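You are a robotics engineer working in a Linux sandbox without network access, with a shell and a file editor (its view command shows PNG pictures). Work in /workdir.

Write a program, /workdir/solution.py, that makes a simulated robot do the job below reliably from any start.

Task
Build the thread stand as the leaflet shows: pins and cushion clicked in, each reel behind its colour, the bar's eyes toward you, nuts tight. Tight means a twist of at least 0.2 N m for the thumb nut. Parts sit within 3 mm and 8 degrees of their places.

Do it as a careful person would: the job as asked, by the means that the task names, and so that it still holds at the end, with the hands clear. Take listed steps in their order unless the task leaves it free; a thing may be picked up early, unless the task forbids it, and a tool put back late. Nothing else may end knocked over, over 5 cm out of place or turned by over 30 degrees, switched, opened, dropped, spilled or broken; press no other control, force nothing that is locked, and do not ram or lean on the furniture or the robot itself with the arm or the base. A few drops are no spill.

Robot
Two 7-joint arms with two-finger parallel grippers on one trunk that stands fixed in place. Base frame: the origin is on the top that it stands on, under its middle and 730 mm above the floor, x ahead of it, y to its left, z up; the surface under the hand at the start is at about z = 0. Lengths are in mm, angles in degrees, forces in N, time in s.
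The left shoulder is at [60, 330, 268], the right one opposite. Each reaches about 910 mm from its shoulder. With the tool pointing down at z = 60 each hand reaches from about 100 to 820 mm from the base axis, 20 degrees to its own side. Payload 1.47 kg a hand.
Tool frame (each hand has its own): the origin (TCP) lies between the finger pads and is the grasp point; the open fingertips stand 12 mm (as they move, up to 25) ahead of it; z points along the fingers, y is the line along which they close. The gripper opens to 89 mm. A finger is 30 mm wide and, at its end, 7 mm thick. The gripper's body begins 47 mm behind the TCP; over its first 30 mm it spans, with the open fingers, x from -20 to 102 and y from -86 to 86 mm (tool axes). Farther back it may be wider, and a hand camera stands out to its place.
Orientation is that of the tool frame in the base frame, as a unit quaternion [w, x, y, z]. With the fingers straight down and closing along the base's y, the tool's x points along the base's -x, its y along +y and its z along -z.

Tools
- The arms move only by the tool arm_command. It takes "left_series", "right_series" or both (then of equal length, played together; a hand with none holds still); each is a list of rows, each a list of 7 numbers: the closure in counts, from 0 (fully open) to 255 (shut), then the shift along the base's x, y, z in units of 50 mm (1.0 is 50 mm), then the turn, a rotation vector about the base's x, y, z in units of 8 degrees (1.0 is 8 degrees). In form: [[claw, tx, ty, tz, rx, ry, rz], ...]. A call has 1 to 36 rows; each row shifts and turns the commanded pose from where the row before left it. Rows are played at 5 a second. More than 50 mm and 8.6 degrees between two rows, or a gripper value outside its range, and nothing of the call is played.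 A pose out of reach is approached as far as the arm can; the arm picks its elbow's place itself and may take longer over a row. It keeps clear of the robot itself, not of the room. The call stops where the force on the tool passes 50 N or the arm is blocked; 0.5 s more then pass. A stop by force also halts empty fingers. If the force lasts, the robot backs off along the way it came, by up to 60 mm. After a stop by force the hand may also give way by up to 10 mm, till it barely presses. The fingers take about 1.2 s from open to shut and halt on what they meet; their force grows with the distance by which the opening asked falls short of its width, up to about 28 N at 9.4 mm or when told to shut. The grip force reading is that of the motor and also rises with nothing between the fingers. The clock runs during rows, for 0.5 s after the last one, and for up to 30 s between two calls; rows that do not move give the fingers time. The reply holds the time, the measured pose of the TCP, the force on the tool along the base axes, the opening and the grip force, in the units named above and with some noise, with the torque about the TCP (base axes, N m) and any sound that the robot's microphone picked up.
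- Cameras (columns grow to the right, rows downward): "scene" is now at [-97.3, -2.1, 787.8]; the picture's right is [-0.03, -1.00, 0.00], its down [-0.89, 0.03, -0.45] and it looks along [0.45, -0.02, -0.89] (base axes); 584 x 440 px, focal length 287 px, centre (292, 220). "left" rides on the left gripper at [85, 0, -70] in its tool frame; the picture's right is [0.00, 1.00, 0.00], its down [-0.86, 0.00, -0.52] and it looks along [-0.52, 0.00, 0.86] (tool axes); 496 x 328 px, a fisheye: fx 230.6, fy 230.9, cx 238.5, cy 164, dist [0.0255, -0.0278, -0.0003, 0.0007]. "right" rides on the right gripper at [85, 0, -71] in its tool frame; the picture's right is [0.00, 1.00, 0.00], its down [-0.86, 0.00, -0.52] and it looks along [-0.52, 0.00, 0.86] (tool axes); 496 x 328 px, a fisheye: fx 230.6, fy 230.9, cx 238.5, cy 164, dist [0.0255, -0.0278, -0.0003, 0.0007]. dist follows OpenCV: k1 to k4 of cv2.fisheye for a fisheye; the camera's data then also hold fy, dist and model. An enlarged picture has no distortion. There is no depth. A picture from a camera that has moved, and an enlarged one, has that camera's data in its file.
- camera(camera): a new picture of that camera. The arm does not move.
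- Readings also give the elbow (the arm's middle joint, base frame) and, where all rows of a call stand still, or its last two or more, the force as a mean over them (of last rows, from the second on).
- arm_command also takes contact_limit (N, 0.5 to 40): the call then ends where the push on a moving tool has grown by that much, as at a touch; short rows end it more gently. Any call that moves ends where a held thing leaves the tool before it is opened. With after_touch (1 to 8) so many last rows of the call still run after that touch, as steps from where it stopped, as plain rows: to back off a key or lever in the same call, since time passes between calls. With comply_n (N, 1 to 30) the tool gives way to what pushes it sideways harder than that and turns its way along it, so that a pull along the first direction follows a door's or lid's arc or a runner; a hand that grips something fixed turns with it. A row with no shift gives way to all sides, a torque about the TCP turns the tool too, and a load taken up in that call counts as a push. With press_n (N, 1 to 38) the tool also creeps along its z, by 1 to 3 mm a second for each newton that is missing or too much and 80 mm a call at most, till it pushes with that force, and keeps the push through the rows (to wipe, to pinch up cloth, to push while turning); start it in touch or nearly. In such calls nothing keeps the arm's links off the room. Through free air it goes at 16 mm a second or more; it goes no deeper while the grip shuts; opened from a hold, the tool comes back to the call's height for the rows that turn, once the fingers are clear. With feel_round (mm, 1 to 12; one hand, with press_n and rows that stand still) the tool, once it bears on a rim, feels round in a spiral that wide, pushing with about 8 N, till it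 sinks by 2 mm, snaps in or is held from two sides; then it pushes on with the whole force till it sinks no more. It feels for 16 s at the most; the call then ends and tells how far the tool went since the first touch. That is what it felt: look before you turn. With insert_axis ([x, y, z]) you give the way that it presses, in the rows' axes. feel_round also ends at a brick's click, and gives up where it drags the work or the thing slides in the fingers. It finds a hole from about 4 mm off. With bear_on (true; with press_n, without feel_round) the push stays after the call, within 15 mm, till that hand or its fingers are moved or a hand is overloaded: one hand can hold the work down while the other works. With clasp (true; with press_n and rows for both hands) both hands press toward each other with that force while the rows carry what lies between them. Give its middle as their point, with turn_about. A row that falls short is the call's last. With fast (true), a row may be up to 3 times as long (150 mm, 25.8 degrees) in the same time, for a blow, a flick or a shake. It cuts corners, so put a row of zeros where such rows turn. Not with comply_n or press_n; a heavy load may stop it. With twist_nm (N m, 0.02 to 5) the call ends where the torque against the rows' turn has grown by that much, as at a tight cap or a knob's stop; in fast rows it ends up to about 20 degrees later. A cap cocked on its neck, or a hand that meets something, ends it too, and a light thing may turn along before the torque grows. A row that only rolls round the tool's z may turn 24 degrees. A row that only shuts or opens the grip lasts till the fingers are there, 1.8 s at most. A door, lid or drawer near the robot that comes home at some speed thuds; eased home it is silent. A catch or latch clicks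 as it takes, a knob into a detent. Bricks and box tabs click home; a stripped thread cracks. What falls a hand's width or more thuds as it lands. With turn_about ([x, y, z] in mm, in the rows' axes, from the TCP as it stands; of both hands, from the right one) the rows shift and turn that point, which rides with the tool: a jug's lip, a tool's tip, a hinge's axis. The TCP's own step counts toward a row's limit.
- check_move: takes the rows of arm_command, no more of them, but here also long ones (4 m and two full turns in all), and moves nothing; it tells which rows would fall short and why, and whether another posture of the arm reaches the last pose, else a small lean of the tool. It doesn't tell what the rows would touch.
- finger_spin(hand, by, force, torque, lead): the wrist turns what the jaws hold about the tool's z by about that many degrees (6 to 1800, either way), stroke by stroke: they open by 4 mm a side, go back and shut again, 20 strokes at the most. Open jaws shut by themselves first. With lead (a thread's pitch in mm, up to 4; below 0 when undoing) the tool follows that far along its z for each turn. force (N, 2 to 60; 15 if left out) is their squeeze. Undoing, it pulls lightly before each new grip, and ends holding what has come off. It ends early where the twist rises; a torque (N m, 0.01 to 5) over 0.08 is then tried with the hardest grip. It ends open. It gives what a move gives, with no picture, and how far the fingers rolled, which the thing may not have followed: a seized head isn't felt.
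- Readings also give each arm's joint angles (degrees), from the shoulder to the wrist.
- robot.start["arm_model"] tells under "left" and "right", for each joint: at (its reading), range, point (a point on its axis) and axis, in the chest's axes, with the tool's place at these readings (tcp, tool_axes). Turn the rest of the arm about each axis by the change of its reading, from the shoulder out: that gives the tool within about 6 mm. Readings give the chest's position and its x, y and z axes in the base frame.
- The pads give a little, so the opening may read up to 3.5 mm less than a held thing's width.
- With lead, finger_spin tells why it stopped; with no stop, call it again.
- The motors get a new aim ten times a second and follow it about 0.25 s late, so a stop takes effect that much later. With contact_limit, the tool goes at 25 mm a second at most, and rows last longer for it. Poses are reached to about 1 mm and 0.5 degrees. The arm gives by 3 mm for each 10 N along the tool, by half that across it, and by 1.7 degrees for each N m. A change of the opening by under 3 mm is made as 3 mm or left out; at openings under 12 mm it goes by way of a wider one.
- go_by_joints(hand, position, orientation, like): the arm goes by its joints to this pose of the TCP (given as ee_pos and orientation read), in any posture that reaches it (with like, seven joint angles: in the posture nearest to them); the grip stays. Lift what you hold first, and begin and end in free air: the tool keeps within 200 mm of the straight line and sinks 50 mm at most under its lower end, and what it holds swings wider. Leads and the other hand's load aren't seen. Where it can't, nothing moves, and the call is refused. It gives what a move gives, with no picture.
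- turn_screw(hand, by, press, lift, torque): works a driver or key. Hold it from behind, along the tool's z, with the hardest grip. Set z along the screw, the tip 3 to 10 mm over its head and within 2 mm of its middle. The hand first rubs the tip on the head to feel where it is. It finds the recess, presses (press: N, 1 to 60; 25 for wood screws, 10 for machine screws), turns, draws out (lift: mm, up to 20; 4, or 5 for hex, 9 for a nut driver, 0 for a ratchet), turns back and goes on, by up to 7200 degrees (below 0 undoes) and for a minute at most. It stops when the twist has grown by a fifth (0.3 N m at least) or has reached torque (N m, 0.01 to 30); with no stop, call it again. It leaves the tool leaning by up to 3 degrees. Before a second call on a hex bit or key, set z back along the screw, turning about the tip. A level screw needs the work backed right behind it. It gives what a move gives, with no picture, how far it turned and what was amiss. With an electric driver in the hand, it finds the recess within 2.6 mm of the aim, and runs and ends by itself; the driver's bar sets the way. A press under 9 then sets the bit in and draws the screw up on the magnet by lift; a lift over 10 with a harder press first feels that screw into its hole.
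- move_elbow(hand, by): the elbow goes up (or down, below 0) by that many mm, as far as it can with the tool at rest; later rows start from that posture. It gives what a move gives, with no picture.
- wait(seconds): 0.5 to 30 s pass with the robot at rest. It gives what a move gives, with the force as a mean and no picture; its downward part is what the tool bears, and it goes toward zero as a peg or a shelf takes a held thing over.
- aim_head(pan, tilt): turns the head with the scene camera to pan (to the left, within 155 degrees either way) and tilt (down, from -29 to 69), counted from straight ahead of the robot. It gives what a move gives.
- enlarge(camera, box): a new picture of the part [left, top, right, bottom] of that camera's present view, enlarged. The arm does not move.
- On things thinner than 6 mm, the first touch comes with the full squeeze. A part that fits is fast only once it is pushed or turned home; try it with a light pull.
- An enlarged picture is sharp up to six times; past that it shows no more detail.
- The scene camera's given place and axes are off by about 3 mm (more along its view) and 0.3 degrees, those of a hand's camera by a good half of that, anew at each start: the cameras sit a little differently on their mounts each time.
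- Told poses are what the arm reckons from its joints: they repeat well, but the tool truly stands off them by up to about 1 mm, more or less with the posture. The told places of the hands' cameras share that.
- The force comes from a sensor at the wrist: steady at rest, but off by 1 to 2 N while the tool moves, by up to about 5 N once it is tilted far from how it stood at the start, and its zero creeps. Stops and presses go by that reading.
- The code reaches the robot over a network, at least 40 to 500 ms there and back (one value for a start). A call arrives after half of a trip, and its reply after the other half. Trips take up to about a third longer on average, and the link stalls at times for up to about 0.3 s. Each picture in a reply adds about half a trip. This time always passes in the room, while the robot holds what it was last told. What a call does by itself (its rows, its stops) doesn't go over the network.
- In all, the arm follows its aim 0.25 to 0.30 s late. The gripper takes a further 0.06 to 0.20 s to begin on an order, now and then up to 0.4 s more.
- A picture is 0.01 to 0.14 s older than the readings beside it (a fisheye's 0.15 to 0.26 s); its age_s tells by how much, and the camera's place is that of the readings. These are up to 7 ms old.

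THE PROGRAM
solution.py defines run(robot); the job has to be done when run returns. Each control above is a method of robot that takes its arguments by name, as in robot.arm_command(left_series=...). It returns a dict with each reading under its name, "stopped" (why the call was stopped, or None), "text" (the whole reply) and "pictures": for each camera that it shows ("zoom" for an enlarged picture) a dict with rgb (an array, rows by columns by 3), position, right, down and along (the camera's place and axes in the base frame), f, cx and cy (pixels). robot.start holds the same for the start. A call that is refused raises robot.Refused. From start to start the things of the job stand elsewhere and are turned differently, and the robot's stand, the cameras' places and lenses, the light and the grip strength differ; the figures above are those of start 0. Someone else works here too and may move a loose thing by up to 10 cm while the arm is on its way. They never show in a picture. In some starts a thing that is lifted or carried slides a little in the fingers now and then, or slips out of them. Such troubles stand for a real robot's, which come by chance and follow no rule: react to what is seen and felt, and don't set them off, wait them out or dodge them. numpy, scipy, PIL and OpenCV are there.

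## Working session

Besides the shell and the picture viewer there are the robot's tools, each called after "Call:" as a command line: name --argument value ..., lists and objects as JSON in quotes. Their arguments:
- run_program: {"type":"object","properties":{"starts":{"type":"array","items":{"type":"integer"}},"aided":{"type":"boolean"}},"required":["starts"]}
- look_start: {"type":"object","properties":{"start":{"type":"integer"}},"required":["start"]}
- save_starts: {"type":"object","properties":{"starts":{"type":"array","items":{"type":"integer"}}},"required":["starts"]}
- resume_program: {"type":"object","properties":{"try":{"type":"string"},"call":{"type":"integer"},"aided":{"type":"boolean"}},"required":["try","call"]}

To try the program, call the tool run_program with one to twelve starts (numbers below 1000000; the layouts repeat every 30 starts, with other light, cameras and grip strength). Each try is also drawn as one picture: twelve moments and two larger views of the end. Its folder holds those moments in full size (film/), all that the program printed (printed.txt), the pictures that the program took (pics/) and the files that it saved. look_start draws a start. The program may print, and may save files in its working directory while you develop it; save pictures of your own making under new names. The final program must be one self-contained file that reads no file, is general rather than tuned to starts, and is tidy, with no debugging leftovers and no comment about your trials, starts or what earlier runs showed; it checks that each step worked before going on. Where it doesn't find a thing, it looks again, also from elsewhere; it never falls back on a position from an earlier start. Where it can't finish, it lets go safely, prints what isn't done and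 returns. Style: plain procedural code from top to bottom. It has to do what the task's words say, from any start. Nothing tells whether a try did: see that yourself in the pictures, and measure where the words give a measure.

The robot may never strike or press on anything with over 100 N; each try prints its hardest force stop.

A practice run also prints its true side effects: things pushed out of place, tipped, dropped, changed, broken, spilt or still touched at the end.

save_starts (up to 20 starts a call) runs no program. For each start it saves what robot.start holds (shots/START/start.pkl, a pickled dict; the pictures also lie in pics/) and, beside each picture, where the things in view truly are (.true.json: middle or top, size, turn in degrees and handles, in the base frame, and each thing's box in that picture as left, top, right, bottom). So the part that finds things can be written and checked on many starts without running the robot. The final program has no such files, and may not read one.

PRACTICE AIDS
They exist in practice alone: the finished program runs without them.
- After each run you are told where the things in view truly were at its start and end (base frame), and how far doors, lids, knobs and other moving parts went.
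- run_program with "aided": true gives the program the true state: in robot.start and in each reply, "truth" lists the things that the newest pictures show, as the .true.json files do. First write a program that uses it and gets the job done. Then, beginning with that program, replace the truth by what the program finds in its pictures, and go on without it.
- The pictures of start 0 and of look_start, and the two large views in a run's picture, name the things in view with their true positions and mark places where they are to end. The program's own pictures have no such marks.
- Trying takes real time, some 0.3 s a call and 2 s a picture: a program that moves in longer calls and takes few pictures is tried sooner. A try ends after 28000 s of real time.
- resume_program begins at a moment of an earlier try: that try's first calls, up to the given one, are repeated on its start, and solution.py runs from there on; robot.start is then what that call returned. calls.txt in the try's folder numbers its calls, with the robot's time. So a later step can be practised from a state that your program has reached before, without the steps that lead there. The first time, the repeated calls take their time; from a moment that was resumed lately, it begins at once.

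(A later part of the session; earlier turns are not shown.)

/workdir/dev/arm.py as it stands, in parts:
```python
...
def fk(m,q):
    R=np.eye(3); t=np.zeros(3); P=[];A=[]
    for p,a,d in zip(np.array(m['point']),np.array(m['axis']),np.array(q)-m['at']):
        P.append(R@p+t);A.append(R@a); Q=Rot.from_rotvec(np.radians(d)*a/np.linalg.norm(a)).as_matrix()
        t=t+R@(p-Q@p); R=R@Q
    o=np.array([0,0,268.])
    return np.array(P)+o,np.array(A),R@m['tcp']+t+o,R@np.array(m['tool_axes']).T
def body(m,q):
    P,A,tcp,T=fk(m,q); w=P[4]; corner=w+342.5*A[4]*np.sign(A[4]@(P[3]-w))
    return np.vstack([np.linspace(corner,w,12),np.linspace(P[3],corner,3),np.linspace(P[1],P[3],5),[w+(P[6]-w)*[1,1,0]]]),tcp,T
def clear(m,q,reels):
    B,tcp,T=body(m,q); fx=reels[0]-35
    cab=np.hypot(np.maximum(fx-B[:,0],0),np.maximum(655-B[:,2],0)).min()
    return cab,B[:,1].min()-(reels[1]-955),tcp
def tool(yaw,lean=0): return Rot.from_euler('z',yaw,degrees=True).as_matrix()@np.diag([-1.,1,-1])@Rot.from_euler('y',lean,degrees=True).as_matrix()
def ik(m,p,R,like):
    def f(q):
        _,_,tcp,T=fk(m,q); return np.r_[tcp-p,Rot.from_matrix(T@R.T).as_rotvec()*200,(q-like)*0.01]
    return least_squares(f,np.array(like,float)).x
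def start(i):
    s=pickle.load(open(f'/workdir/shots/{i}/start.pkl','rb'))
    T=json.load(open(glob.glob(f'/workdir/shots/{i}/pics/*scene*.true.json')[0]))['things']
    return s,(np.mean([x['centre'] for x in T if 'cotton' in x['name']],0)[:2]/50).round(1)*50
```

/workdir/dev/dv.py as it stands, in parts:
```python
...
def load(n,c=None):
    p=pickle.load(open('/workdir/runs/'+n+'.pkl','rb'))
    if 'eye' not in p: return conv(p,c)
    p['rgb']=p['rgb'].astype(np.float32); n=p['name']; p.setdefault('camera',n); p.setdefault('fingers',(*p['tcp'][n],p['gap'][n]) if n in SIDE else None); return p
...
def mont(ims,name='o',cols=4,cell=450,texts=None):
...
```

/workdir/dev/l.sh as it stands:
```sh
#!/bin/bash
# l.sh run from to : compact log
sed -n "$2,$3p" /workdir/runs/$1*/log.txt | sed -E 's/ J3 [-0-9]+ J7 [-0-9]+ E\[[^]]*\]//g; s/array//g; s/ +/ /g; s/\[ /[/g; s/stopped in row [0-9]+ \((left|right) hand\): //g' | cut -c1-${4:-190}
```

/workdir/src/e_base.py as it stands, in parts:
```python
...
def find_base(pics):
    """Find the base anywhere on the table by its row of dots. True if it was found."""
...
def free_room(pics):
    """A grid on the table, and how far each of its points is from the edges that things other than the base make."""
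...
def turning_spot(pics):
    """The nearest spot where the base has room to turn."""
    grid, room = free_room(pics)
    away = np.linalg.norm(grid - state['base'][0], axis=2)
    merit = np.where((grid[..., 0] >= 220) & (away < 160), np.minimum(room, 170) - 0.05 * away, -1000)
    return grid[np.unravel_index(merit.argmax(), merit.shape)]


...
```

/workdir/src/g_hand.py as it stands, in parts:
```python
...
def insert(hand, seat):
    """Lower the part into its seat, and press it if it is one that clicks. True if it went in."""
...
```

```bash
cd /workdir; sed -n 46,62p runs/020_start7/log.txt | grep -v " enl " | sed -E 's/<face_base<prepare_base//; s/ +/ /g' | cut -c1-300; grep -h "slide_base\|turn" runs/015_start7/log.txt | grep -v go_ | sed -E 's/ J3 [-0-9]+ J7 [-0-9]+ E\[[^]]*\]//g; s/ +/ /g' | cut -c1-260 | head -14; cat > /tmp/v.py <<'E'
exec(open('/workdir/dev/dv.py').read())
ims=[]
for run in ('020_start12','020_start7','020_start24'):
    pics=[load(f'{run}/p00{k}') for k in range(3)]
    find_base(pics); grid,room=free_room(pics); s=turning_spot(pics); print(s, room[int((s[1]+500)/2),int(s[0]/2)])
    im=cv2.cvtColor((np.clip(room,0,200)*1.2+15*(room>0)).astype(np.uint8),cv2.COLOR_GRAY2BGR); im[room==0]=(0,0,255)
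    cv2.circle(im,(int(s[0]/2),int((s[1]+500)/2)),75,(0,255,0),1)
    ims+=[np.ascontiguousarray(im.transpose(1,0,2)[::-1,::-1]),pics[0]['rgb'][:,:,::-1].astype(np.uint8),pics[1]['rgb'][:,:,::-1].astype(np.uint8)]
mont(ims,cols=3,cell=500)
E
python /tmp/v.py
```

```text
 43 87.8 arm slide_base | l [144.4 23.4 166.2] d[ 0.1 0.6 -38.8] y108 g45.2 F[-0.1 0.1 0.1] J3 2 J7 2 E[ 34 405 555] | r [411.1 -17.5 228.9] d[-3.8 7.3 23.9] y-76 g45.6 F[-0.2 0.1 -0.1] J3 8 J7 -60 E[ 101 -293 560] stopped in row 1 (right hand): the arm was blocked ['the right forearm leant on somet
 44 89.0 arm rise<travel | l [144.4 23.4 205.2] d[0. 0. 0.2] y108 g45.2 F[ 0. -0.1 -0.3] J3 2 J7 2 E[ 28 420 550] 
 45 91.7 go_ travel<park<table_pictures | l [330.1 365.2 229.8] d[185.7 341.8 24.8] y90 g45.2 F[-0.1 0.2 -0.1] J3 -8 J7 -92 E[-92 343 523] 
 46 93.3 go_ travel<park<table_pictures | r [ 329.5 -365.1 230.4] d[ -81.6 -347.6 1.5] y-90 g45.6 F[0.2 0.6 0.1] J3 -8 J7 -92 E[ -94 -342 522] 
 find_base True [266.6 18.5 0.1] T [(array([266., 20., 64.]), 18.0, 0)]
 50 97.6 arm set_gap<slide_base | l [330.2 364.7 229.7] d[ 0.1 -0.5 -0.1] y90 g45.2 F[-0.2 0.1 0. ] J3 -8 J7 -92 E[-92 343 524] | r [ 329.8 -365.1 230.1] d[ 0.3 0. -0.3] y-90 g45.6 F[0.2 0.4 0.5] J3 -8 J7 -92 E[ -94 -342 522] 
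 51 100.3 go_ travel<slide_base | l [144.2 22.5 205.1] d[-185.9 -342.7 -24.7] y108 g45.2 F[-0.5 -0.3 0. ] J3 2 J7 2 E[ 30 419 551] 
 52 101.5 arm travel | l [144. 23.4 167.1] d[-0.2 0.5 0. ] y108 g44.8 F[ 0. -0.1 0.4] J3 2 J7 1 E[ 34 406 555] 
 53 104.1 go_ travel<slide_base | r [407.6 -23.3 218.7] d[ 78.1 341.8 -11.7] y-77 g45.6 F[-0.1 0.3 0.2] J3 9 J7 -60 E[ 99 -294 561] stopped (right hand): the arm was blocked ['the right forearm leant on something, up to 76 N']
 54 105.3 arm slide_base | l [143.7 23.8 205. ] d[-0.5 0.9 0. ] y108 g45.2 F[-0.3 -0.3 0.1] J3 2 J7 1 E[ 28 421 550] | r [407.7 -23.5 204.7] d[ 0.1 -0.2 -0.3] y-77 g45.6 F[0. 0.3 0. ] J3 9 J7 -60 E[ 104 -291 560] 
 55 108.0 go_ travel<park<table_pictures | l [330.3 365.6 230.1] d[186.1 342.7 25.1] y90 g45.2 F[ 0.1 -0.3 0.1] J3 -8 J7 -92 E[-93 342 523] 
 56 110.4 go_ travel<park<table_pictures | r [ 330.4 -364.9 229.9] d[ -77.2 -341.6 24.9] y-90 g45.6 F[0. 0.4 0. ] J3 -8 J7 -92 E[ -93 -343 523] 
[364. 148.   0.] 130.0
[270.   6.   0.] 170.3938
[290. -66.   0.] 170.0
```

View /workdir/pics/o.png

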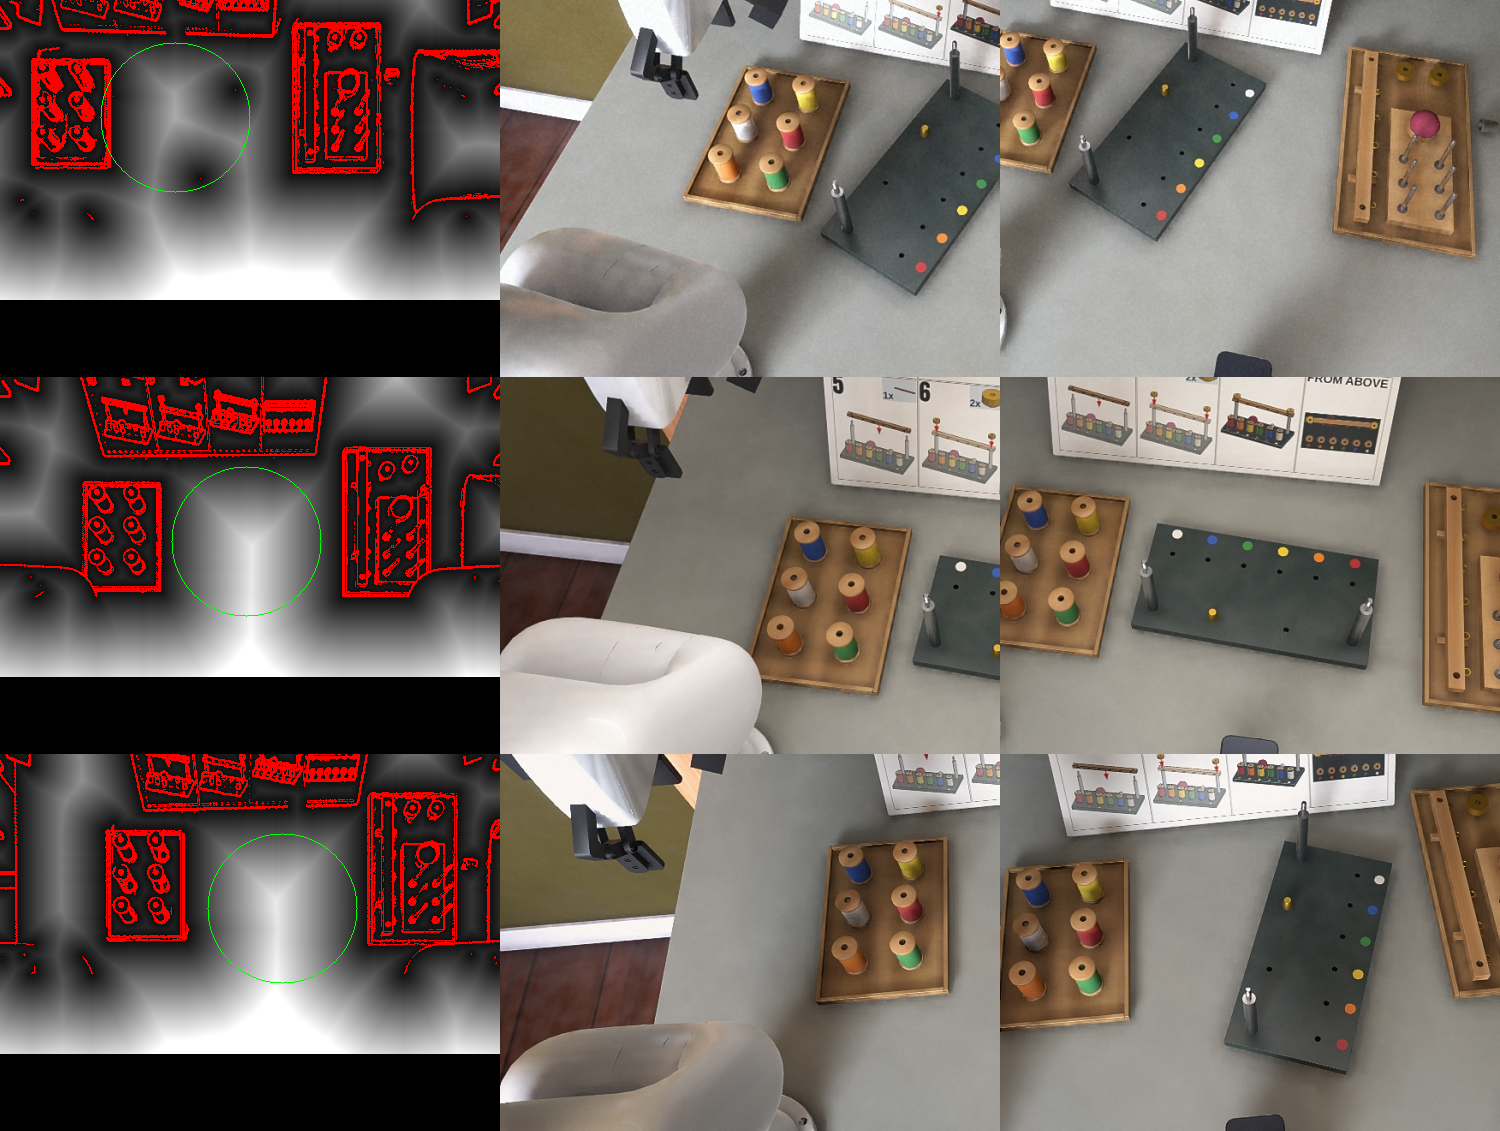

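View /workdir/runs/020_start7/film.png

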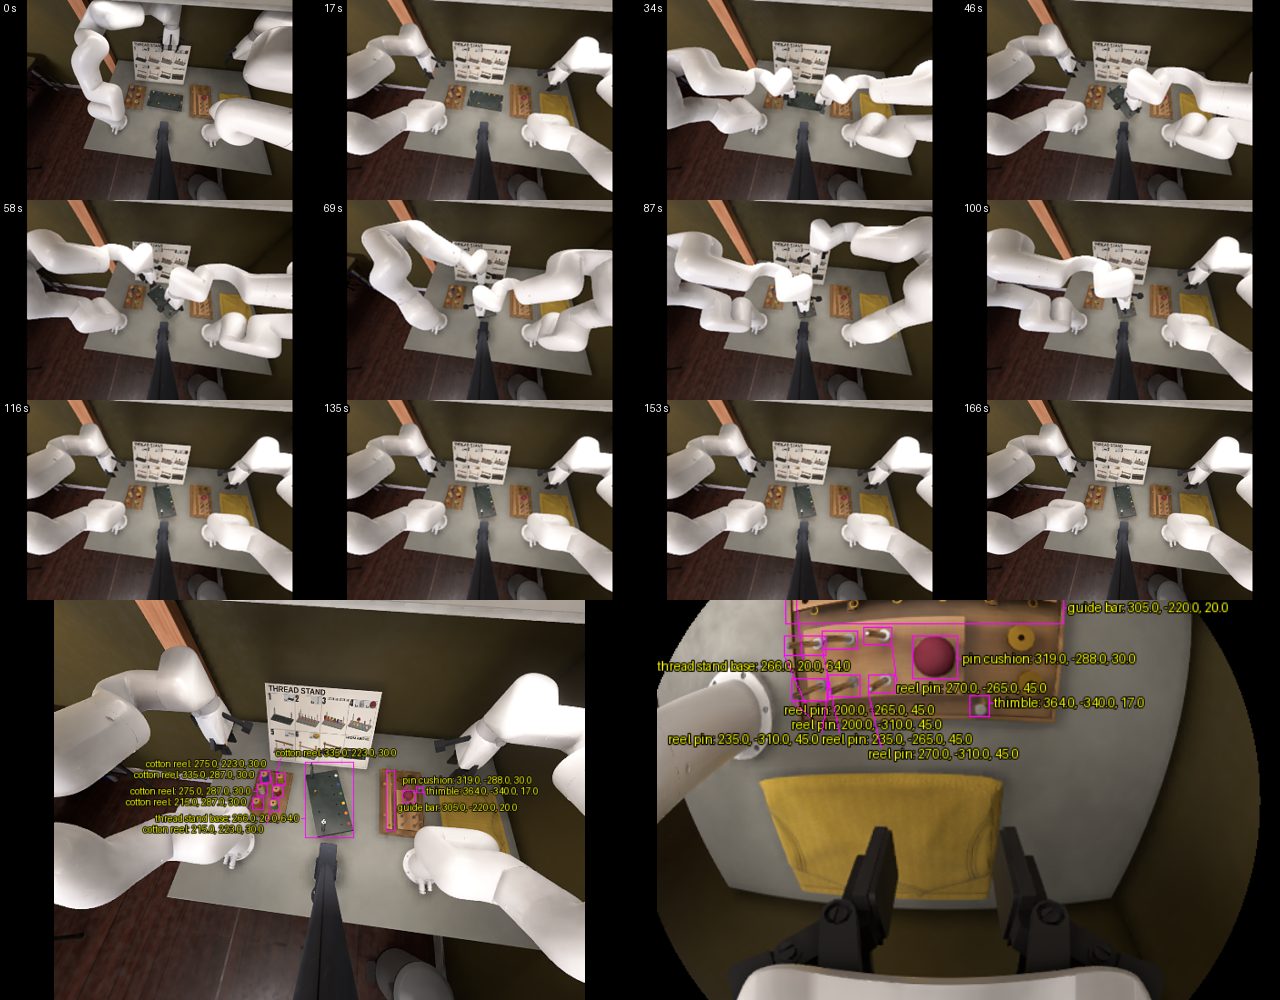

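```bash
cd /workdir; cat > /tmp/a.py <<'E'
import sys; sys.path.insert(0,'/workdir/dev')
from arm import *
s,reels=start(7); print(reels)
def like(h,p,yaw,lean=0):
    S=1 if h=='left' else -1; R=tool(yaw,lean); w=np.array(p)-240*R[:,2]; way=w[:2]-[60,330*S]; r=np.hypot(*way); hd=np.degrees(np.arctan2(way[1],way[0]))
    return np.array([-S*hd,0.19*r-89,0,184-0.17*r,0,75,(S*(yaw-hd))%360-180])
def sol(h,p,yaw,lean=0): return ik(s['arm_model'][h],np.array(p,float),tool(yaw,lean),like(h,p,yaw,lean))
m=s['arm_model']['right']
for p in ([414.9,-24.8,230],[407.6,-23.3,218.7],[407.7,-23.5,204.7],[388,-3,205],[416,-265,205],[416,-310,205],[355.8,34.8,205],[330,-365,230],[284,105,205],[284,105,185]):
    q=sol('right',p,-76); P,A,tcp,T=fk(m,q); B,_,_=body(m,q)
    print(p,q,'elbow',P[3],'corner',B[0],'wrist',P[4],'clear',round(clear(m,q,reels)[0]))
qa=sol('right',[330,-365,230],-90); qb=sol('right',[388,-3,205],-72)
for t in np.linspace(0,1,11):
    q=qa+(qb-qa)*t; c=clear(m,q,reels); print(t.round(1),c[2],round(c[0]))
E
python /tmp/a.py
```

```text
[275. 255.]
[414.9, -24.8, 230] [ 41.  -0.  -0. 117.  -0.  63. -63.] elbow [  99. -297.  561.] corner [ 125. -274.  630.] wrist [357. -74. 477.] clear 84
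[407.6, -23.3, 218.7] [ 41.  -1.  -0. 119.  -0.  61. -63.] elbow [  97. -297.  562.] corner [ 125. -272.  630.] wrist [351. -74. 465.] clear 88
[407.7, -23.5, 204.7] [ 41.   0.  -0. 121.  -0.  59. -63.] elbow [ 100. -294.  561.] corner [ 130. -268.  627.] wrist [351. -74. 451.] clear 91
[388, -3, 205] [ 45.   0.  -0. 121.  -0.  59. -59.] elbow [  98. -292.  561.] corner [ 126. -264.  627.] wrist [334. -57. 452.] clear 95
[416, -265, 205] [ 10. -19.  -0. 140.  -0.  59. -94.] elbow [  13. -339.  562.] corner [  53. -331.  628.] wrist [ 341. -279.  452.] clear 121
[416, -310, 205] [   3.  -20.   -0.  141.   -0.   59. -101.] elbow [   7. -333.  561.] corner [  47. -331.  627.] wrist [ 340. -314.  452.] clear 123
[355.8, 34.8, 205] [ 51.   1.  -0. 119.  -0.  59. -53.] elbow [  97. -284.  560.] corner [ 122. -253.  626.] wrist [308. -24. 452.] clear 102
[330, -365, 230] [  -7.  -41.   -0.  151.   -0.   70. -111.] elbow [ -90. -311.  524.] corner [ -63. -314.  597.] wrist [ 255. -355.  477.] clear 162
[284, 105, 205] [ 63.   5.  -0. 115.  -0.  60. -41.] elbow [  96. -261.  555.] corner [ 113. -226.  623.] wrist [249.  38. 452.] clear 120
[284, 105, 185] [ 63.   6.  -0. 117.  -0.  57. -41.] elbow [  98. -255.  554.] corner [ 118. -218.  619.] wrist [249.  38. 432.] clear 121
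0.0 [ 330. -365.  230.] 162
0.1 [ 350. -341.  234.] 150
0.2 [ 368. -313.  236.] 139
0.3 [ 384. -283.  238.] 129
0.4 [ 397. -249.  237.] 119
0.5 [ 406. -212.  236.] 112
0.6 [ 412. -173.  233.] 104
0.7 [ 413. -132.  228.] 100
0.8 [410. -90. 222.] 96
0.9 [402. -46. 214.] 94
1.0 [388.  -3. 205.] 95
```

```bash
cd /workdir; python - <<'E'
src=open('/tmp/a.py').read().split("m=s['arm_model']['right']")[0]
open('/workdir/dev/arm2.py','w').write(src)
exec(src)
m=s['arm_model']['right']
def path(a,b):
    qa=sol('right',a[:3],a[3]); qb=sol('right',b[:3],b[3]); C=[clear(m,qa+(qb-qa)*t,reels) for t in np.linspace(0,1,11)]
    return round(min(c[0] for c in C)), round(min(c[2][2] for c in C)), round(max(c[2][2] for c in C))
for pz in (230,205,185):
  for tz in (205,185,165):
    print(pz,tz,[path([330,-365,pz,-90],[*p,tz,y]) for p,y in (((388,-3),-72),((388,-3),-162),((395,40),-72),((285,105),-120),((210,95),-120),((416,-265),-150))], path([416,-265,tz,-150],[285,105,tz,-120]))
E
```

```text
[275. 255.]
230 205 [(94, 205, 238), (94, 205, 238), (86, 205, 244), (101, 205, 242), (120, 205, 236), (121, 205, 230)] (99, 205, 212)
230 185 [(96, 185, 233), (96, 185, 233), (88, 185, 238), (103, 185, 237), (122, 185, 232), (124, 185, 230)] (101, 185, 192)
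230 165 [(97, 165, 231), (97, 165, 231), (88, 165, 234), (106, 165, 233), (125, 165, 230), (127, 165, 230)] (102, 165, 171)
205 205 [(95, 205, 222), (95, 205, 222), (86, 205, 229), (103, 205, 227), (123, 205, 220), (121, 205, 209)] (99, 205, 212)
205 185 [(96, 185, 215), (96, 185, 215), (88, 185, 221), (105, 185, 219), (125, 185, 213), (124, 185, 205)] (101, 185, 192)
205 165 [(97, 165, 209), (97, 165, 209), (89, 165, 215), (107, 165, 213), (127, 165, 208), (127, 165, 205)] (102, 165, 171)
185 205 [(95, 185, 213), (95, 185, 213), (87, 185, 219), (104, 185, 217), (125, 185, 211), (121, 185, 205)] (99, 205, 212)
185 185 [(96, 185, 203), (96, 185, 203), (88, 185, 209), (107, 185, 207), (127, 185, 201), (124, 185, 189)] (101, 185, 192)
185 165 [(97, 165, 195), (97, 165, 195), (89, 165, 201), (108, 165, 199), (128, 165, 193), (127, 165, 185)] (102, 165, 171)
```

```bash
cd /workdir; for s in 0 28; do n=$(grep -n "fill True cushion" runs/020_start$s/log.txt | cut -d: -f1); dev/l.sh 020_start$s $((n+1)) $((n+42)) 230 | grep -v "^ S\|find_parts\|table_pic"; echo; done
```

```text
420 866.1 arm set_gap<pick | r [280.6 30.2 94.4] d[0.2 0.2 0.7] y-144 g40.5 F[0.5 -0.3 0. ] 
421 868.2 arm rise<travel | r [279.7 30.5 205.7] d[-0.7 0.5 0.7] y-144 g40.5 F[0.6 -0.3 0.1] 
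422 871.0 go_ travel<look_closely<pick | r [305.8 -215.3 205.1] d[25.4 -245.3 0.1] y-180 g40.5 F[0.3 -0.3 0.2] 
423 873.0 arm travel<look_closely | r [304.4 -216.4 115.1] d[-1. -0.4 -0.6] y-180 g40.5 F[0.8 -0.1 0.1] 
424 873.0 enl look_closely<pick right p101 
 near bar [304.2 -216.8 19.7] tilt 0.0 yaw 0.2 sc 0.74 r [0.3, 0.51] was [305.4 -216. 20. ] 0.56 T (([305., -220., 20.]), 0.0, 0)
425 875.8 arm pick | r [304.1 -216.6 60.3] d[-0.1 0.2 -0.1] y-180 g40.5 F[0.9 -0.1 0.3] 
426 878.0 arm pick | r [303.5 -216.5 39.4] d[-0.7 0.3 -0.3] y-180 g40.5 F[0.7 -0.3 0.1] 
427 880.6 arm set_gap<pick | r [303.6 -216.5 39.4] d[-0.6 0.3 -0.3] y-180 g18.0 F[0.6 -0.4 0.1] 
428 882.5 arm pick | r [303.8 -216.8 53.4] d[-0.4 -0. -0.3] y-180 g18.0 F[0.8 -0.2 -0.3] 
 pick True bar
429 884.8 arm rise<travel | r [303.7 -216.8 204.8] d[-0.5 -0. -0.2] y-180 g18.0 F[0.6 -0.4 -0.6] 
430 888.6 go_ travel<bring<place_part | r [283.2 -7.8 205.1] d[-21. 209. 0.1] y93 g18.0 F[0.6 -0.5 -0.2] 
431 890.2 arm travel<bring | r [283.2 -8.8 181.3] d[-0. -0.3 0.1] y93 g18.0 F[0.8 -0.3 -0.3] 
432 890.2 enl measure_base<bring right p102 
 base_in base [240.4 -9.8 -3.3] tilt 0.0 yaw -87.0 sc 0.48 T [(([242., -11., 64.]), -87.0, 0)]
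433 890.2 enl measure_held right p103 
 held True bar off [1.1 0.1 19.9] tilt -0.3 lean 0.0 sc 0.64 Toff [1. 4.3 19.3] Ttilt 0
434 894.4 arm bring<place_part | r [282.4 -7.1 153.1] d[0. -0.5 -0.5] y93 g18.0 F[0.8 -0.2 -0.1] 
435 895.8 arm insert | r [283.2 -7.1 152. ] d[0.8 -0.5 27.4] y93 g18.0 F[1.2 -0.8 0. ] touch 
436 903.2 arm feel_in<insert<place_part | r [284.2 -8.2 130.6] d[1. -1.1 -21.4] y93 g18.0 F[1. -0.4 0.4] it sank and bears again, or is held from two sides ['the right tool went since the first touch: [1.3, -1.2, -12.0]']
 insert True bar short -0.3 click False
437 905.4 arm set_gap<finish_seat<place_part | r [284.4 -8.1 130.5] d[0.2 0.1 -0.1] y93 g40.0 F[0.9 -0.4 0. ] 
438 907.0 arm rise<finish_seat | r [283.9 -7.6 162. ] d[-0.3 0.6 0.3] y93 g40.0 F[0.3 -0.3 0.3] 
439 907.0 enl sits right p104 
 sits False bar [284.3 -9.4 110.6] tilt 0.0 yaw -86.9 sc 0.67 d [2. -1.8 3. ] T (([281., -10., 111.]), -87.0, 0)
440 909.4 arm rise<travel | r [284.6 -8.3 204.9] d[0.4 -0.1 -0.1] y93 g40.0 F[0.6 -0.3 -0.2] 
441 915.1 go_ travel<park<finish_seat | r [330.2 -364.6 229.9] d[46. -356.4 24.9] y-90 g40.0 F[0.9 -0.3 0. ] 
442 915.1 enl sits scene p105 
 sits False bar [284.4 -9.2 110.9] tilt 0.0 yaw -87.0 sc 0.52 d [2.1 -1.6 3.3] T (([281., -10., 111.]), -87.0, 0)
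 find_base True [242.4 -11.4 -0. ] T [(([242., -11., 64.]), -87.0, 0)]
446 915.1 enl survey left p109 
447 915.1 enl survey right p110 
 find_base True [242.4 -11.4 -0. ] T [(([242., -11., 64.]), -87.0, 0)]

474 845.7 arm set_gap<pick | r [414.5 151.2 93.6] d[0. -0.4 -0.1] y-144 g39.6 F[-0.2 0.4 0.6] 
475 847.4 arm rise<travel | r [414.6 151.5 205.2] d[0.1 -0.1 0.2] y-144 g39.6 F[0.1 0.5 0.5] 
476 849.9 go_ travel<look_closely<pick | r [405.6 -116.3 205.3] d[-8.9 -267.9 0.3] y-180 g39.6 F[0. 0.3 0.9] 
477 851.5 arm travel<look_closely | r [405.7 -116.5 115.5] d[0.2 -0. -0.2] y180 g39.6 F[0. 0.2 1. ] 
478 851.5 enl look_closely<pick right p137 
 near bar [406.2 -117. 19.9] tilt 0.0 yaw 0.2 sc 0.79 r [0.31, 0.49] was [405.5 -116.5 20. ] 0.68 T (([405., -121., 20.]), 0.0, 0)
479 854.5 arm pick | r [406.1 -117.7 60. ] d[-0.1 -0.7 -0.6] y180 g39.6 F[0.3 0.6 0.8] 
480 855.7 arm settle<pick | r [405.9 -116.5 61.2] d[-0.3 0.5 0.6] y-180 g39.6 F[0.2 0.3 0.9] 
481 857.6 arm pick | r [406.5 -116.5 39.6] d[0.3 0.5 -0.3] y-180 g39.6 F[0.4 0.6 1.1] 
482 859.5 arm set_gap<pick | r [406.6 -116.4 39.7] d[0.4 0.6 -0.2] y-180 g17.9 F[0.4 0.7 1.5] 
483 861.1 arm pick | r [406.2 -116.6 54.7] d[-0. 0.4 0.8] y-180 g17.9 F[-0.1 0.5 0.6] 
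 pick True bar
484 863.0 arm rise<travel | r [406.2 -116.7 205.2] d[-0. 0.3 0.2] y-180 g17.9 F[0.2 0.4 0.5] 
485 865.9 go_ travel<bring<place_part | r [417. 111. 204.2] d[10.8 228. -0.8] y94 g17.9 F[0. 0.3 0.6] 
486 867.2 arm travel<bring | r [416.3 109.4 181.7] d[-0.3 -0.9 0.9] y94 g17.9 F[0.1 0.4 0.5] 
487 867.2 enl measure_base<bring right p138 
 base_in base [375.6 108.1 1. ] tilt 0.0 yaw -86.5 sc 0.47 T [(([374., 108., 64.]), -86.0, 0)]
488 867.2 enl measure_held right p139 
 held True bar off [-0.3 -0.4 20. ] tilt -0.0 lean -0.1 sc 0.66 Toff [-0.9 4.2 19.7] Ttilt 0
489 870.1 arm bring<place_part | r [416.5 109.7 158.9] d[-0.6 -0.6 0.9] y94 g17.9 F[0.5 0.3 0.7] 
490 871.3 arm settle<bring<place_part | r [417.5 109.6 157.9] d[0.4 -0.7 -0.1] y94 g17.9 F[0.5 0.2 0.6] 
491 872.6 arm settle<bring<place_part | r [417. 111.1 158.4] d[-0.1 0.8 0.4] y93 g17.9 F[0.4 0.7 0.7] 
492 874.2 arm insert | r [417. 111.2 142.8] d[-0.1 0.9 13.8] y93 g17.9 F[-0.3 -0.1 1.4] touch 
 insert True bar short 11.8 click False
493 875.9 arm set_gap<finish_seat<place_part | r [417. 111.2 142.7] d[0. 0. -0.1] y93 g40.0 F[0.2 0.4 0.8] 
494 877.1 arm rise<finish_seat | r [416.6 111. 161.7] d[-0.4 -0.2 0. ] y93 g40.0 F[0.4 0.1 0.7] 
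495 877.1 enl sits right p140 
 sits False bar [417.2 110.6 117.4] tilt 0.0 yaw -86.8 sc 0.25 d [-0.3 -0.1 5.4] T (([413., 112., 123.]), -86.0, 0)
496 878.9 arm rise<travel | r [416.9 111. 205.4] d[-0.1 -0.2 0.4] y93 g40.0 F[0.2 0.7 0.9] 
497 884.2 go_ travel<park<finish_seat | r [329.5 -365. 230.2] d[-87.5 -476.2 25.2] y-90 g40.0 F[0.4 0.7 0.8] 
498 884.2 enl sits scene p141 
 sits False bar [417.2 111.7 112.1] tilt 0.0 yaw -86.7 sc 0.18 d [-0.3 1. 0.1] T (([413., 112., 123.]), -86.0, 0)
 find_base True [374.8 108.4 -0.1] T [(([374., 108., 64.]), -86.0, 0)]
502 884.2 enl survey left p145 
503 884.2 enl survey right p146 
```

```bash
cd /workdir; ls; wc -l src/*.py; cat src/a_head.py src/b_shapes.py
```

```text
dev
pics
runs
shots
solution.py
src
src_019
start0
   97 src/a_head.py
   77 src/b_shapes.py
  153 src/c_move.py
  196 src/d_see.py
  135 src/e_base.py
  107 src/f_find.py
  302 src/g_hand.py
   38 src/h_run.py
 1105 total
"""Build the thread stand: base facing the robot, pins, reels, thimble, cushion, bar, nuts.

Lengths are in mm and angles in degrees. Things are found by laying the outline of their known
shape over the edges in a picture: roughly in the scene camera, then closely in a hand camera.
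"""
import cv2
import numpy as np
from scipy.optimize import least_squares, linear_sum_assignment
from scipy.spatial.transform import Rotation

UP = np.array([0.0, 0.0, 1.0])
LEVEL = np.eye(3)
SIDE = {'left': 1, 'right': -1}
TIP = 24.7           # from the TCP to the fingertips
WRIST = 240.0        # from the TCP back to the wrist
FOLDED = 232.0       # how near to its shoulder the wrist of a low hand can come
TRAVEL = 205.0       # TCP height that clears the posts and keeps the wrist under the wall cabinet
COLUMNS = [(0, 0, 40), (60, 330, 70), (60, -330, 70)]    # the robot's mast and shoulders: x, y, radius
TABLE = (120, -520), (590, 520)    # the part of the table where things are looked for

# The base in its own frame: x along it, y from the colour dots toward the posts, z from the table.
DECK = 16.0
ROW = [-107.5 + 43 * k for k in range(6)]
DOTS = np.array([(x, -57, DECK) for x in ROW])
HOLES = np.array([(x, -30, DECK) for x in ROW])
CUSHION_HOLE = np.array([-40, 42, DECK])
PEG_FOOT = np.array([45, 42, DECK])
POST_FEET = np.array([(-115, 42, DECK), (115, 42, DECK)])
CORNERS = np.array([(-135, -68, DECK), (135, -68, DECK), (135, 68, DECK), (-135, 68, DECK)])

# For each kind of part, in the leaflet's order: its width in the grip, how far the fingers open for it, how far over
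# its middle the TCP takes it, half its height, how far over its seat it begins to enter, and its seats on the base.
PARTS = {
    'pin': {'width': 6, 'opening': 17, 'grip': 4, 'half': 37, 'entry': 11, 'seats': HOLES + 26 * UP},
    'reel': {'width': 28.5, 'opening': 43, 'grip': 20, 'half': 24, 'entry': 61, 'seats': HOLES + 26 * UP},
    'thimble': {'width': 17.5, 'opening': 28, 'grip': 23, 'half': 11, 'entry': 14, 'seats': [PEG_FOOT + 11 * UP]},
    'cushion': {'width': 40, 'opening': 55, 'grip': 18, 'half': 22, 'entry': 11, 'seats': [CUSHION_HOLE + 11 * UP]},
    'bar': {'width': 18, 'opening': 40, 'grip': 20, 'half': 6, 'entry': 22, 'seats': [POST_FEET.mean(0) + 95 * UP]},
    'nut': {'width': 26, 'opening': 39, 'grip': 19.5, 'half': 8, 'entry': 10, 'seats': POST_FEET + 109 * UP},
}

state = {}           # the robot, its latest reading, the cameras' corrections, the base's pose
aims = {}            # for each hand, the pose and the closure that it was last told
things = []          # the loose parts as last seen
seats = []           # the parts' places on the base, in the leaflet's order


# ---------------------------------------------------------------- geometry

def spin(vector):
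    """The rotation matrix of a rotation vector."""
    return Rotation.from_rotvec(vector, degrees=True).as_matrix()


def turn_between(rot, other):
    """The rotation vector that takes one rotation matrix to the other."""
    return Rotation.from_matrix(other @ rot.T).as_rotvec(degrees=True)


def heading(way):
    return float(np.degrees(np.arctan2(way[1], way[0])))


def wrap(angle):
    return (angle + 180) % 360 - 180


def tool_rot(yaw, lean=0.0):
    """The tool pointing down, then yawed (0: camera toward the robot) and leant (above 0: camera up)."""
    return spin(yaw * UP) @ np.diag([-1.0, 1.0, -1.0]) @ spin([0, lean, 0])


def on_base(points):
    """Points of the base's own frame in the robot's frame."""
    place, rot = state['base']
    return place + np.asarray(points, float) @ rot.T


def ring(radius, centre, spacing=1.5):
    """Points and tangents of a level circle."""
    angle = np.linspace(0, 2 * np.pi, max(10, int(2 * np.pi * radius / spacing)), endpoint=False)
    c, s = np.cos(angle), np.sin(angle)
    return np.stack([centre[0] + radius * c, centre[1] + radius * s, centre[2] + 0 * c, -s, c, 0 * c], 1)


def line(start, end, spacing=1.5):
    """Points and tangents of a straight edge."""
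    way = np.subtract(end, start)
    count = max(1, round(np.linalg.norm(way) / spacing))
    points = start + (np.arange(count)[:, None] + 0.5) / count * way
    return np.hstack([points, np.tile(way / np.linalg.norm(way), (count, 1))])


def polygon(corners, spacing):
    return np.vstack([line(a, b, spacing) for a, b in zip(corners, np.roll(corners, -1, 0))])


# ---------------------------------------------------------------- shapes
# A turned part has a profile of (radius, height) about its middle and the rims that show as edges;
# any other has a wire of edge points. 'skin' is a ring on which its colour is read.

SHAPES = {
    'pin': {'profile': [(2, -37), (2.9, -36), (2.9, -26), (6.05, -26), (6.05, -23.15), (3, -23.15), (3, 33.7), (1.5, 37)],
            'rims': [(6.05, -23.15), (1.5, 37)], 'skin': (5, -23.15)},
    'reel': {'profile': [(13.65, -24), (14.55, -22.85), (14.55, -19.95), (13.65, -18.8), (13, -18.8),
                         (13, 18.8), (13.65, 18.8), (14.55, 19.95), (14.55, 22.85), (13.65, 24)],
             'rims': [(13, -18.8), (3.75, 24)], 'skin': (13, -6)},
    'cushion': {'profile': [(2.9, -22), (2.9, -11), (20, -11), (20, 1.15), (19, 1.15), (19.2, 7.4), (16.25, 13.8),
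                            (10, 19.5), (3, 22)], 'rims': [(19, 1.15)], 'skin': (17.7, 10.6)},
    'thimble': {'profile': [(9.5, -11), (9.5, -8.9), (8.95, -7.9), (8.2, 7), (5.55, 11)],
                'rims': [(5.55, 11)], 'skin': (8.55, 0)},
    'nut': {'profile': [(6, -8), (6, -3), (13.25, -3), (13.25, 7)], 'rims': [(13.25, 7), (3.25, 7)], 'skin': (8, 7)},
    'bar': {'wire': np.vstack([polygon([(-130, -9, 6), (130, -9, 6), (130, 9, 6), (-130, 9, 6)], 4)]
                              + [ring(3.6, (x, 0, 6), 1) for x in (-115, 115)]
                              + [ring(r, (x, -12.3, 1)) for x in ROW for r in (3.1, 4.7)]), 'skin': (5, 6)},
    'base': {'wire': np.vstack([polygon(CORNERS, 8)] + [ring(6.2, dot) for dot in DOTS]
                               + [ring(3.1, hole) for hole in (*HOLES, CUSHION_HOLE)]),
             'fixtures': [('post', POST_FEET[0]), ('post', POST_FEET[1]), ('peg', PEG_FOOT)]},
    'dot': {'wire': ring(6.2, (0, 0, 0))},
    'hole': {'wire': ring(3.6, (0, 0, 0))},
    'peg': {'profile': [(6, 0), (6, 9.55), (4.05, 13.9)], 'rims': [(4.05, 13.9)]},
    'post': {'profile': [(6.5, 0), (6.5, 88.9), (3, 88.9), (3, 109.2), (2.1, 111)], 'rims': [(6.5, 88.9), (2.1, 111)]},
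}


def unhidden(shape, points, eye):
    """Which of these points on a turned part the eye sees; all in the part's own frame."""
    radii, heights = np.array(shape['profile'], float).T
    way = (eye - points) / np.linalg.norm(eye - points, axis=1, keepdims=True)
    path = points[:, None] + way[:, None] * np.geomspace(0.7, 100, 26)[:, None]
    return ~(np.hypot(path[..., 0], path[..., 1]) < np.interp(path[..., 2], heights, radii, 0, 0) - 0.1).any(1)


def turned_edges(shape, eye):
    """The rims and the silhouette of a turned part, in its own frame."""
    profile = np.array([(0, shape['profile'][0][1])] + shape['profile'] + [(0, shape['profile'][-1][1])], float)
    slopes = np.diff(profile, axis=0)
    reach, bearing = max(np.hypot(*eye[:2]), 1e-6), np.arctan2(eye[1], eye[0])
    edges = [ring(r, (0, 0, z)) for r, z in shape['rims']]
    for k, ((r, z), (dr, dz)) in enumerate(zip(profile[1:-1], slopes[1:])):
        cosine = (r + dr / max(dz, 1e-6) * (eye[2] - z)) / reach
        if dz > 0.3 and abs(cosine) < 1:
            for angle in (bearing - np.arccos(cosine), bearing + np.arccos(cosine)):
                out = np.array([np.cos(angle), np.sin(angle), 0])
                edges.append(line(r * out + z * UP, (r + dr) * out + (z + dz) * UP))
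        if r > 0 and (r, z) not in shape['rims'] and slopes[k, 0] * dz > slopes[k, 1] * dr:
            corner = ring(r, (0, 0, z))
            outward = corner[:, :2] @ eye[:2] / r - r
            facing = [rise * outward - run * (eye[2] - z) > 0 for run, rise in slopes[k:k + 2]]
            edges.append(corner[facing[0] != facing[1]])
    edges = np.vstack(edges)
    return edges[unhidden(shape, edges[:, :3], eye)]


def outline(kind, place, rot, eye):
    """Points and tangents of the edges that a thing shows to the eye; on the base, seated parts hide some."""
    shape, eye = SHAPES[kind], (eye - place) @ rot
    edges = shape['wire'] if 'wire' in shape else turned_edges(shape, eye)
    for fixture, foot in shape.get('fixtures', []):
        edges = np.vstack([edges, turned_edges(SHAPES[fixture], eye - foot)[::2] + [*foot, 0, 0, 0]])
    for seat in seats if kind == 'base' else []:
        if seat['done'] and seat['kind'] != 'bar':
            edges = edges[unhidden(SHAPES[seat['kind']], edges[:, :3] - seat['at'], eye - seat['at'])]
    return place + edges[:, :3] @ rot.T, edges[:, 3:] @ rot.T


def surface(kind, place, rot):
    """Points on a thing that a hand must keep clear of."""
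    shape = SHAPES[kind]
    edges = shape['wire'] if 'wire' in shape else np.vstack([ring(r, (0, 0, z), 3) for r, z in shape['profile']])
    return np.vstack([place + edges[:, :3] @ rot.T]
                     + [surface(fixture, place + rot @ foot, rot) for fixture, foot in shape.get('fixtures', [])])
```

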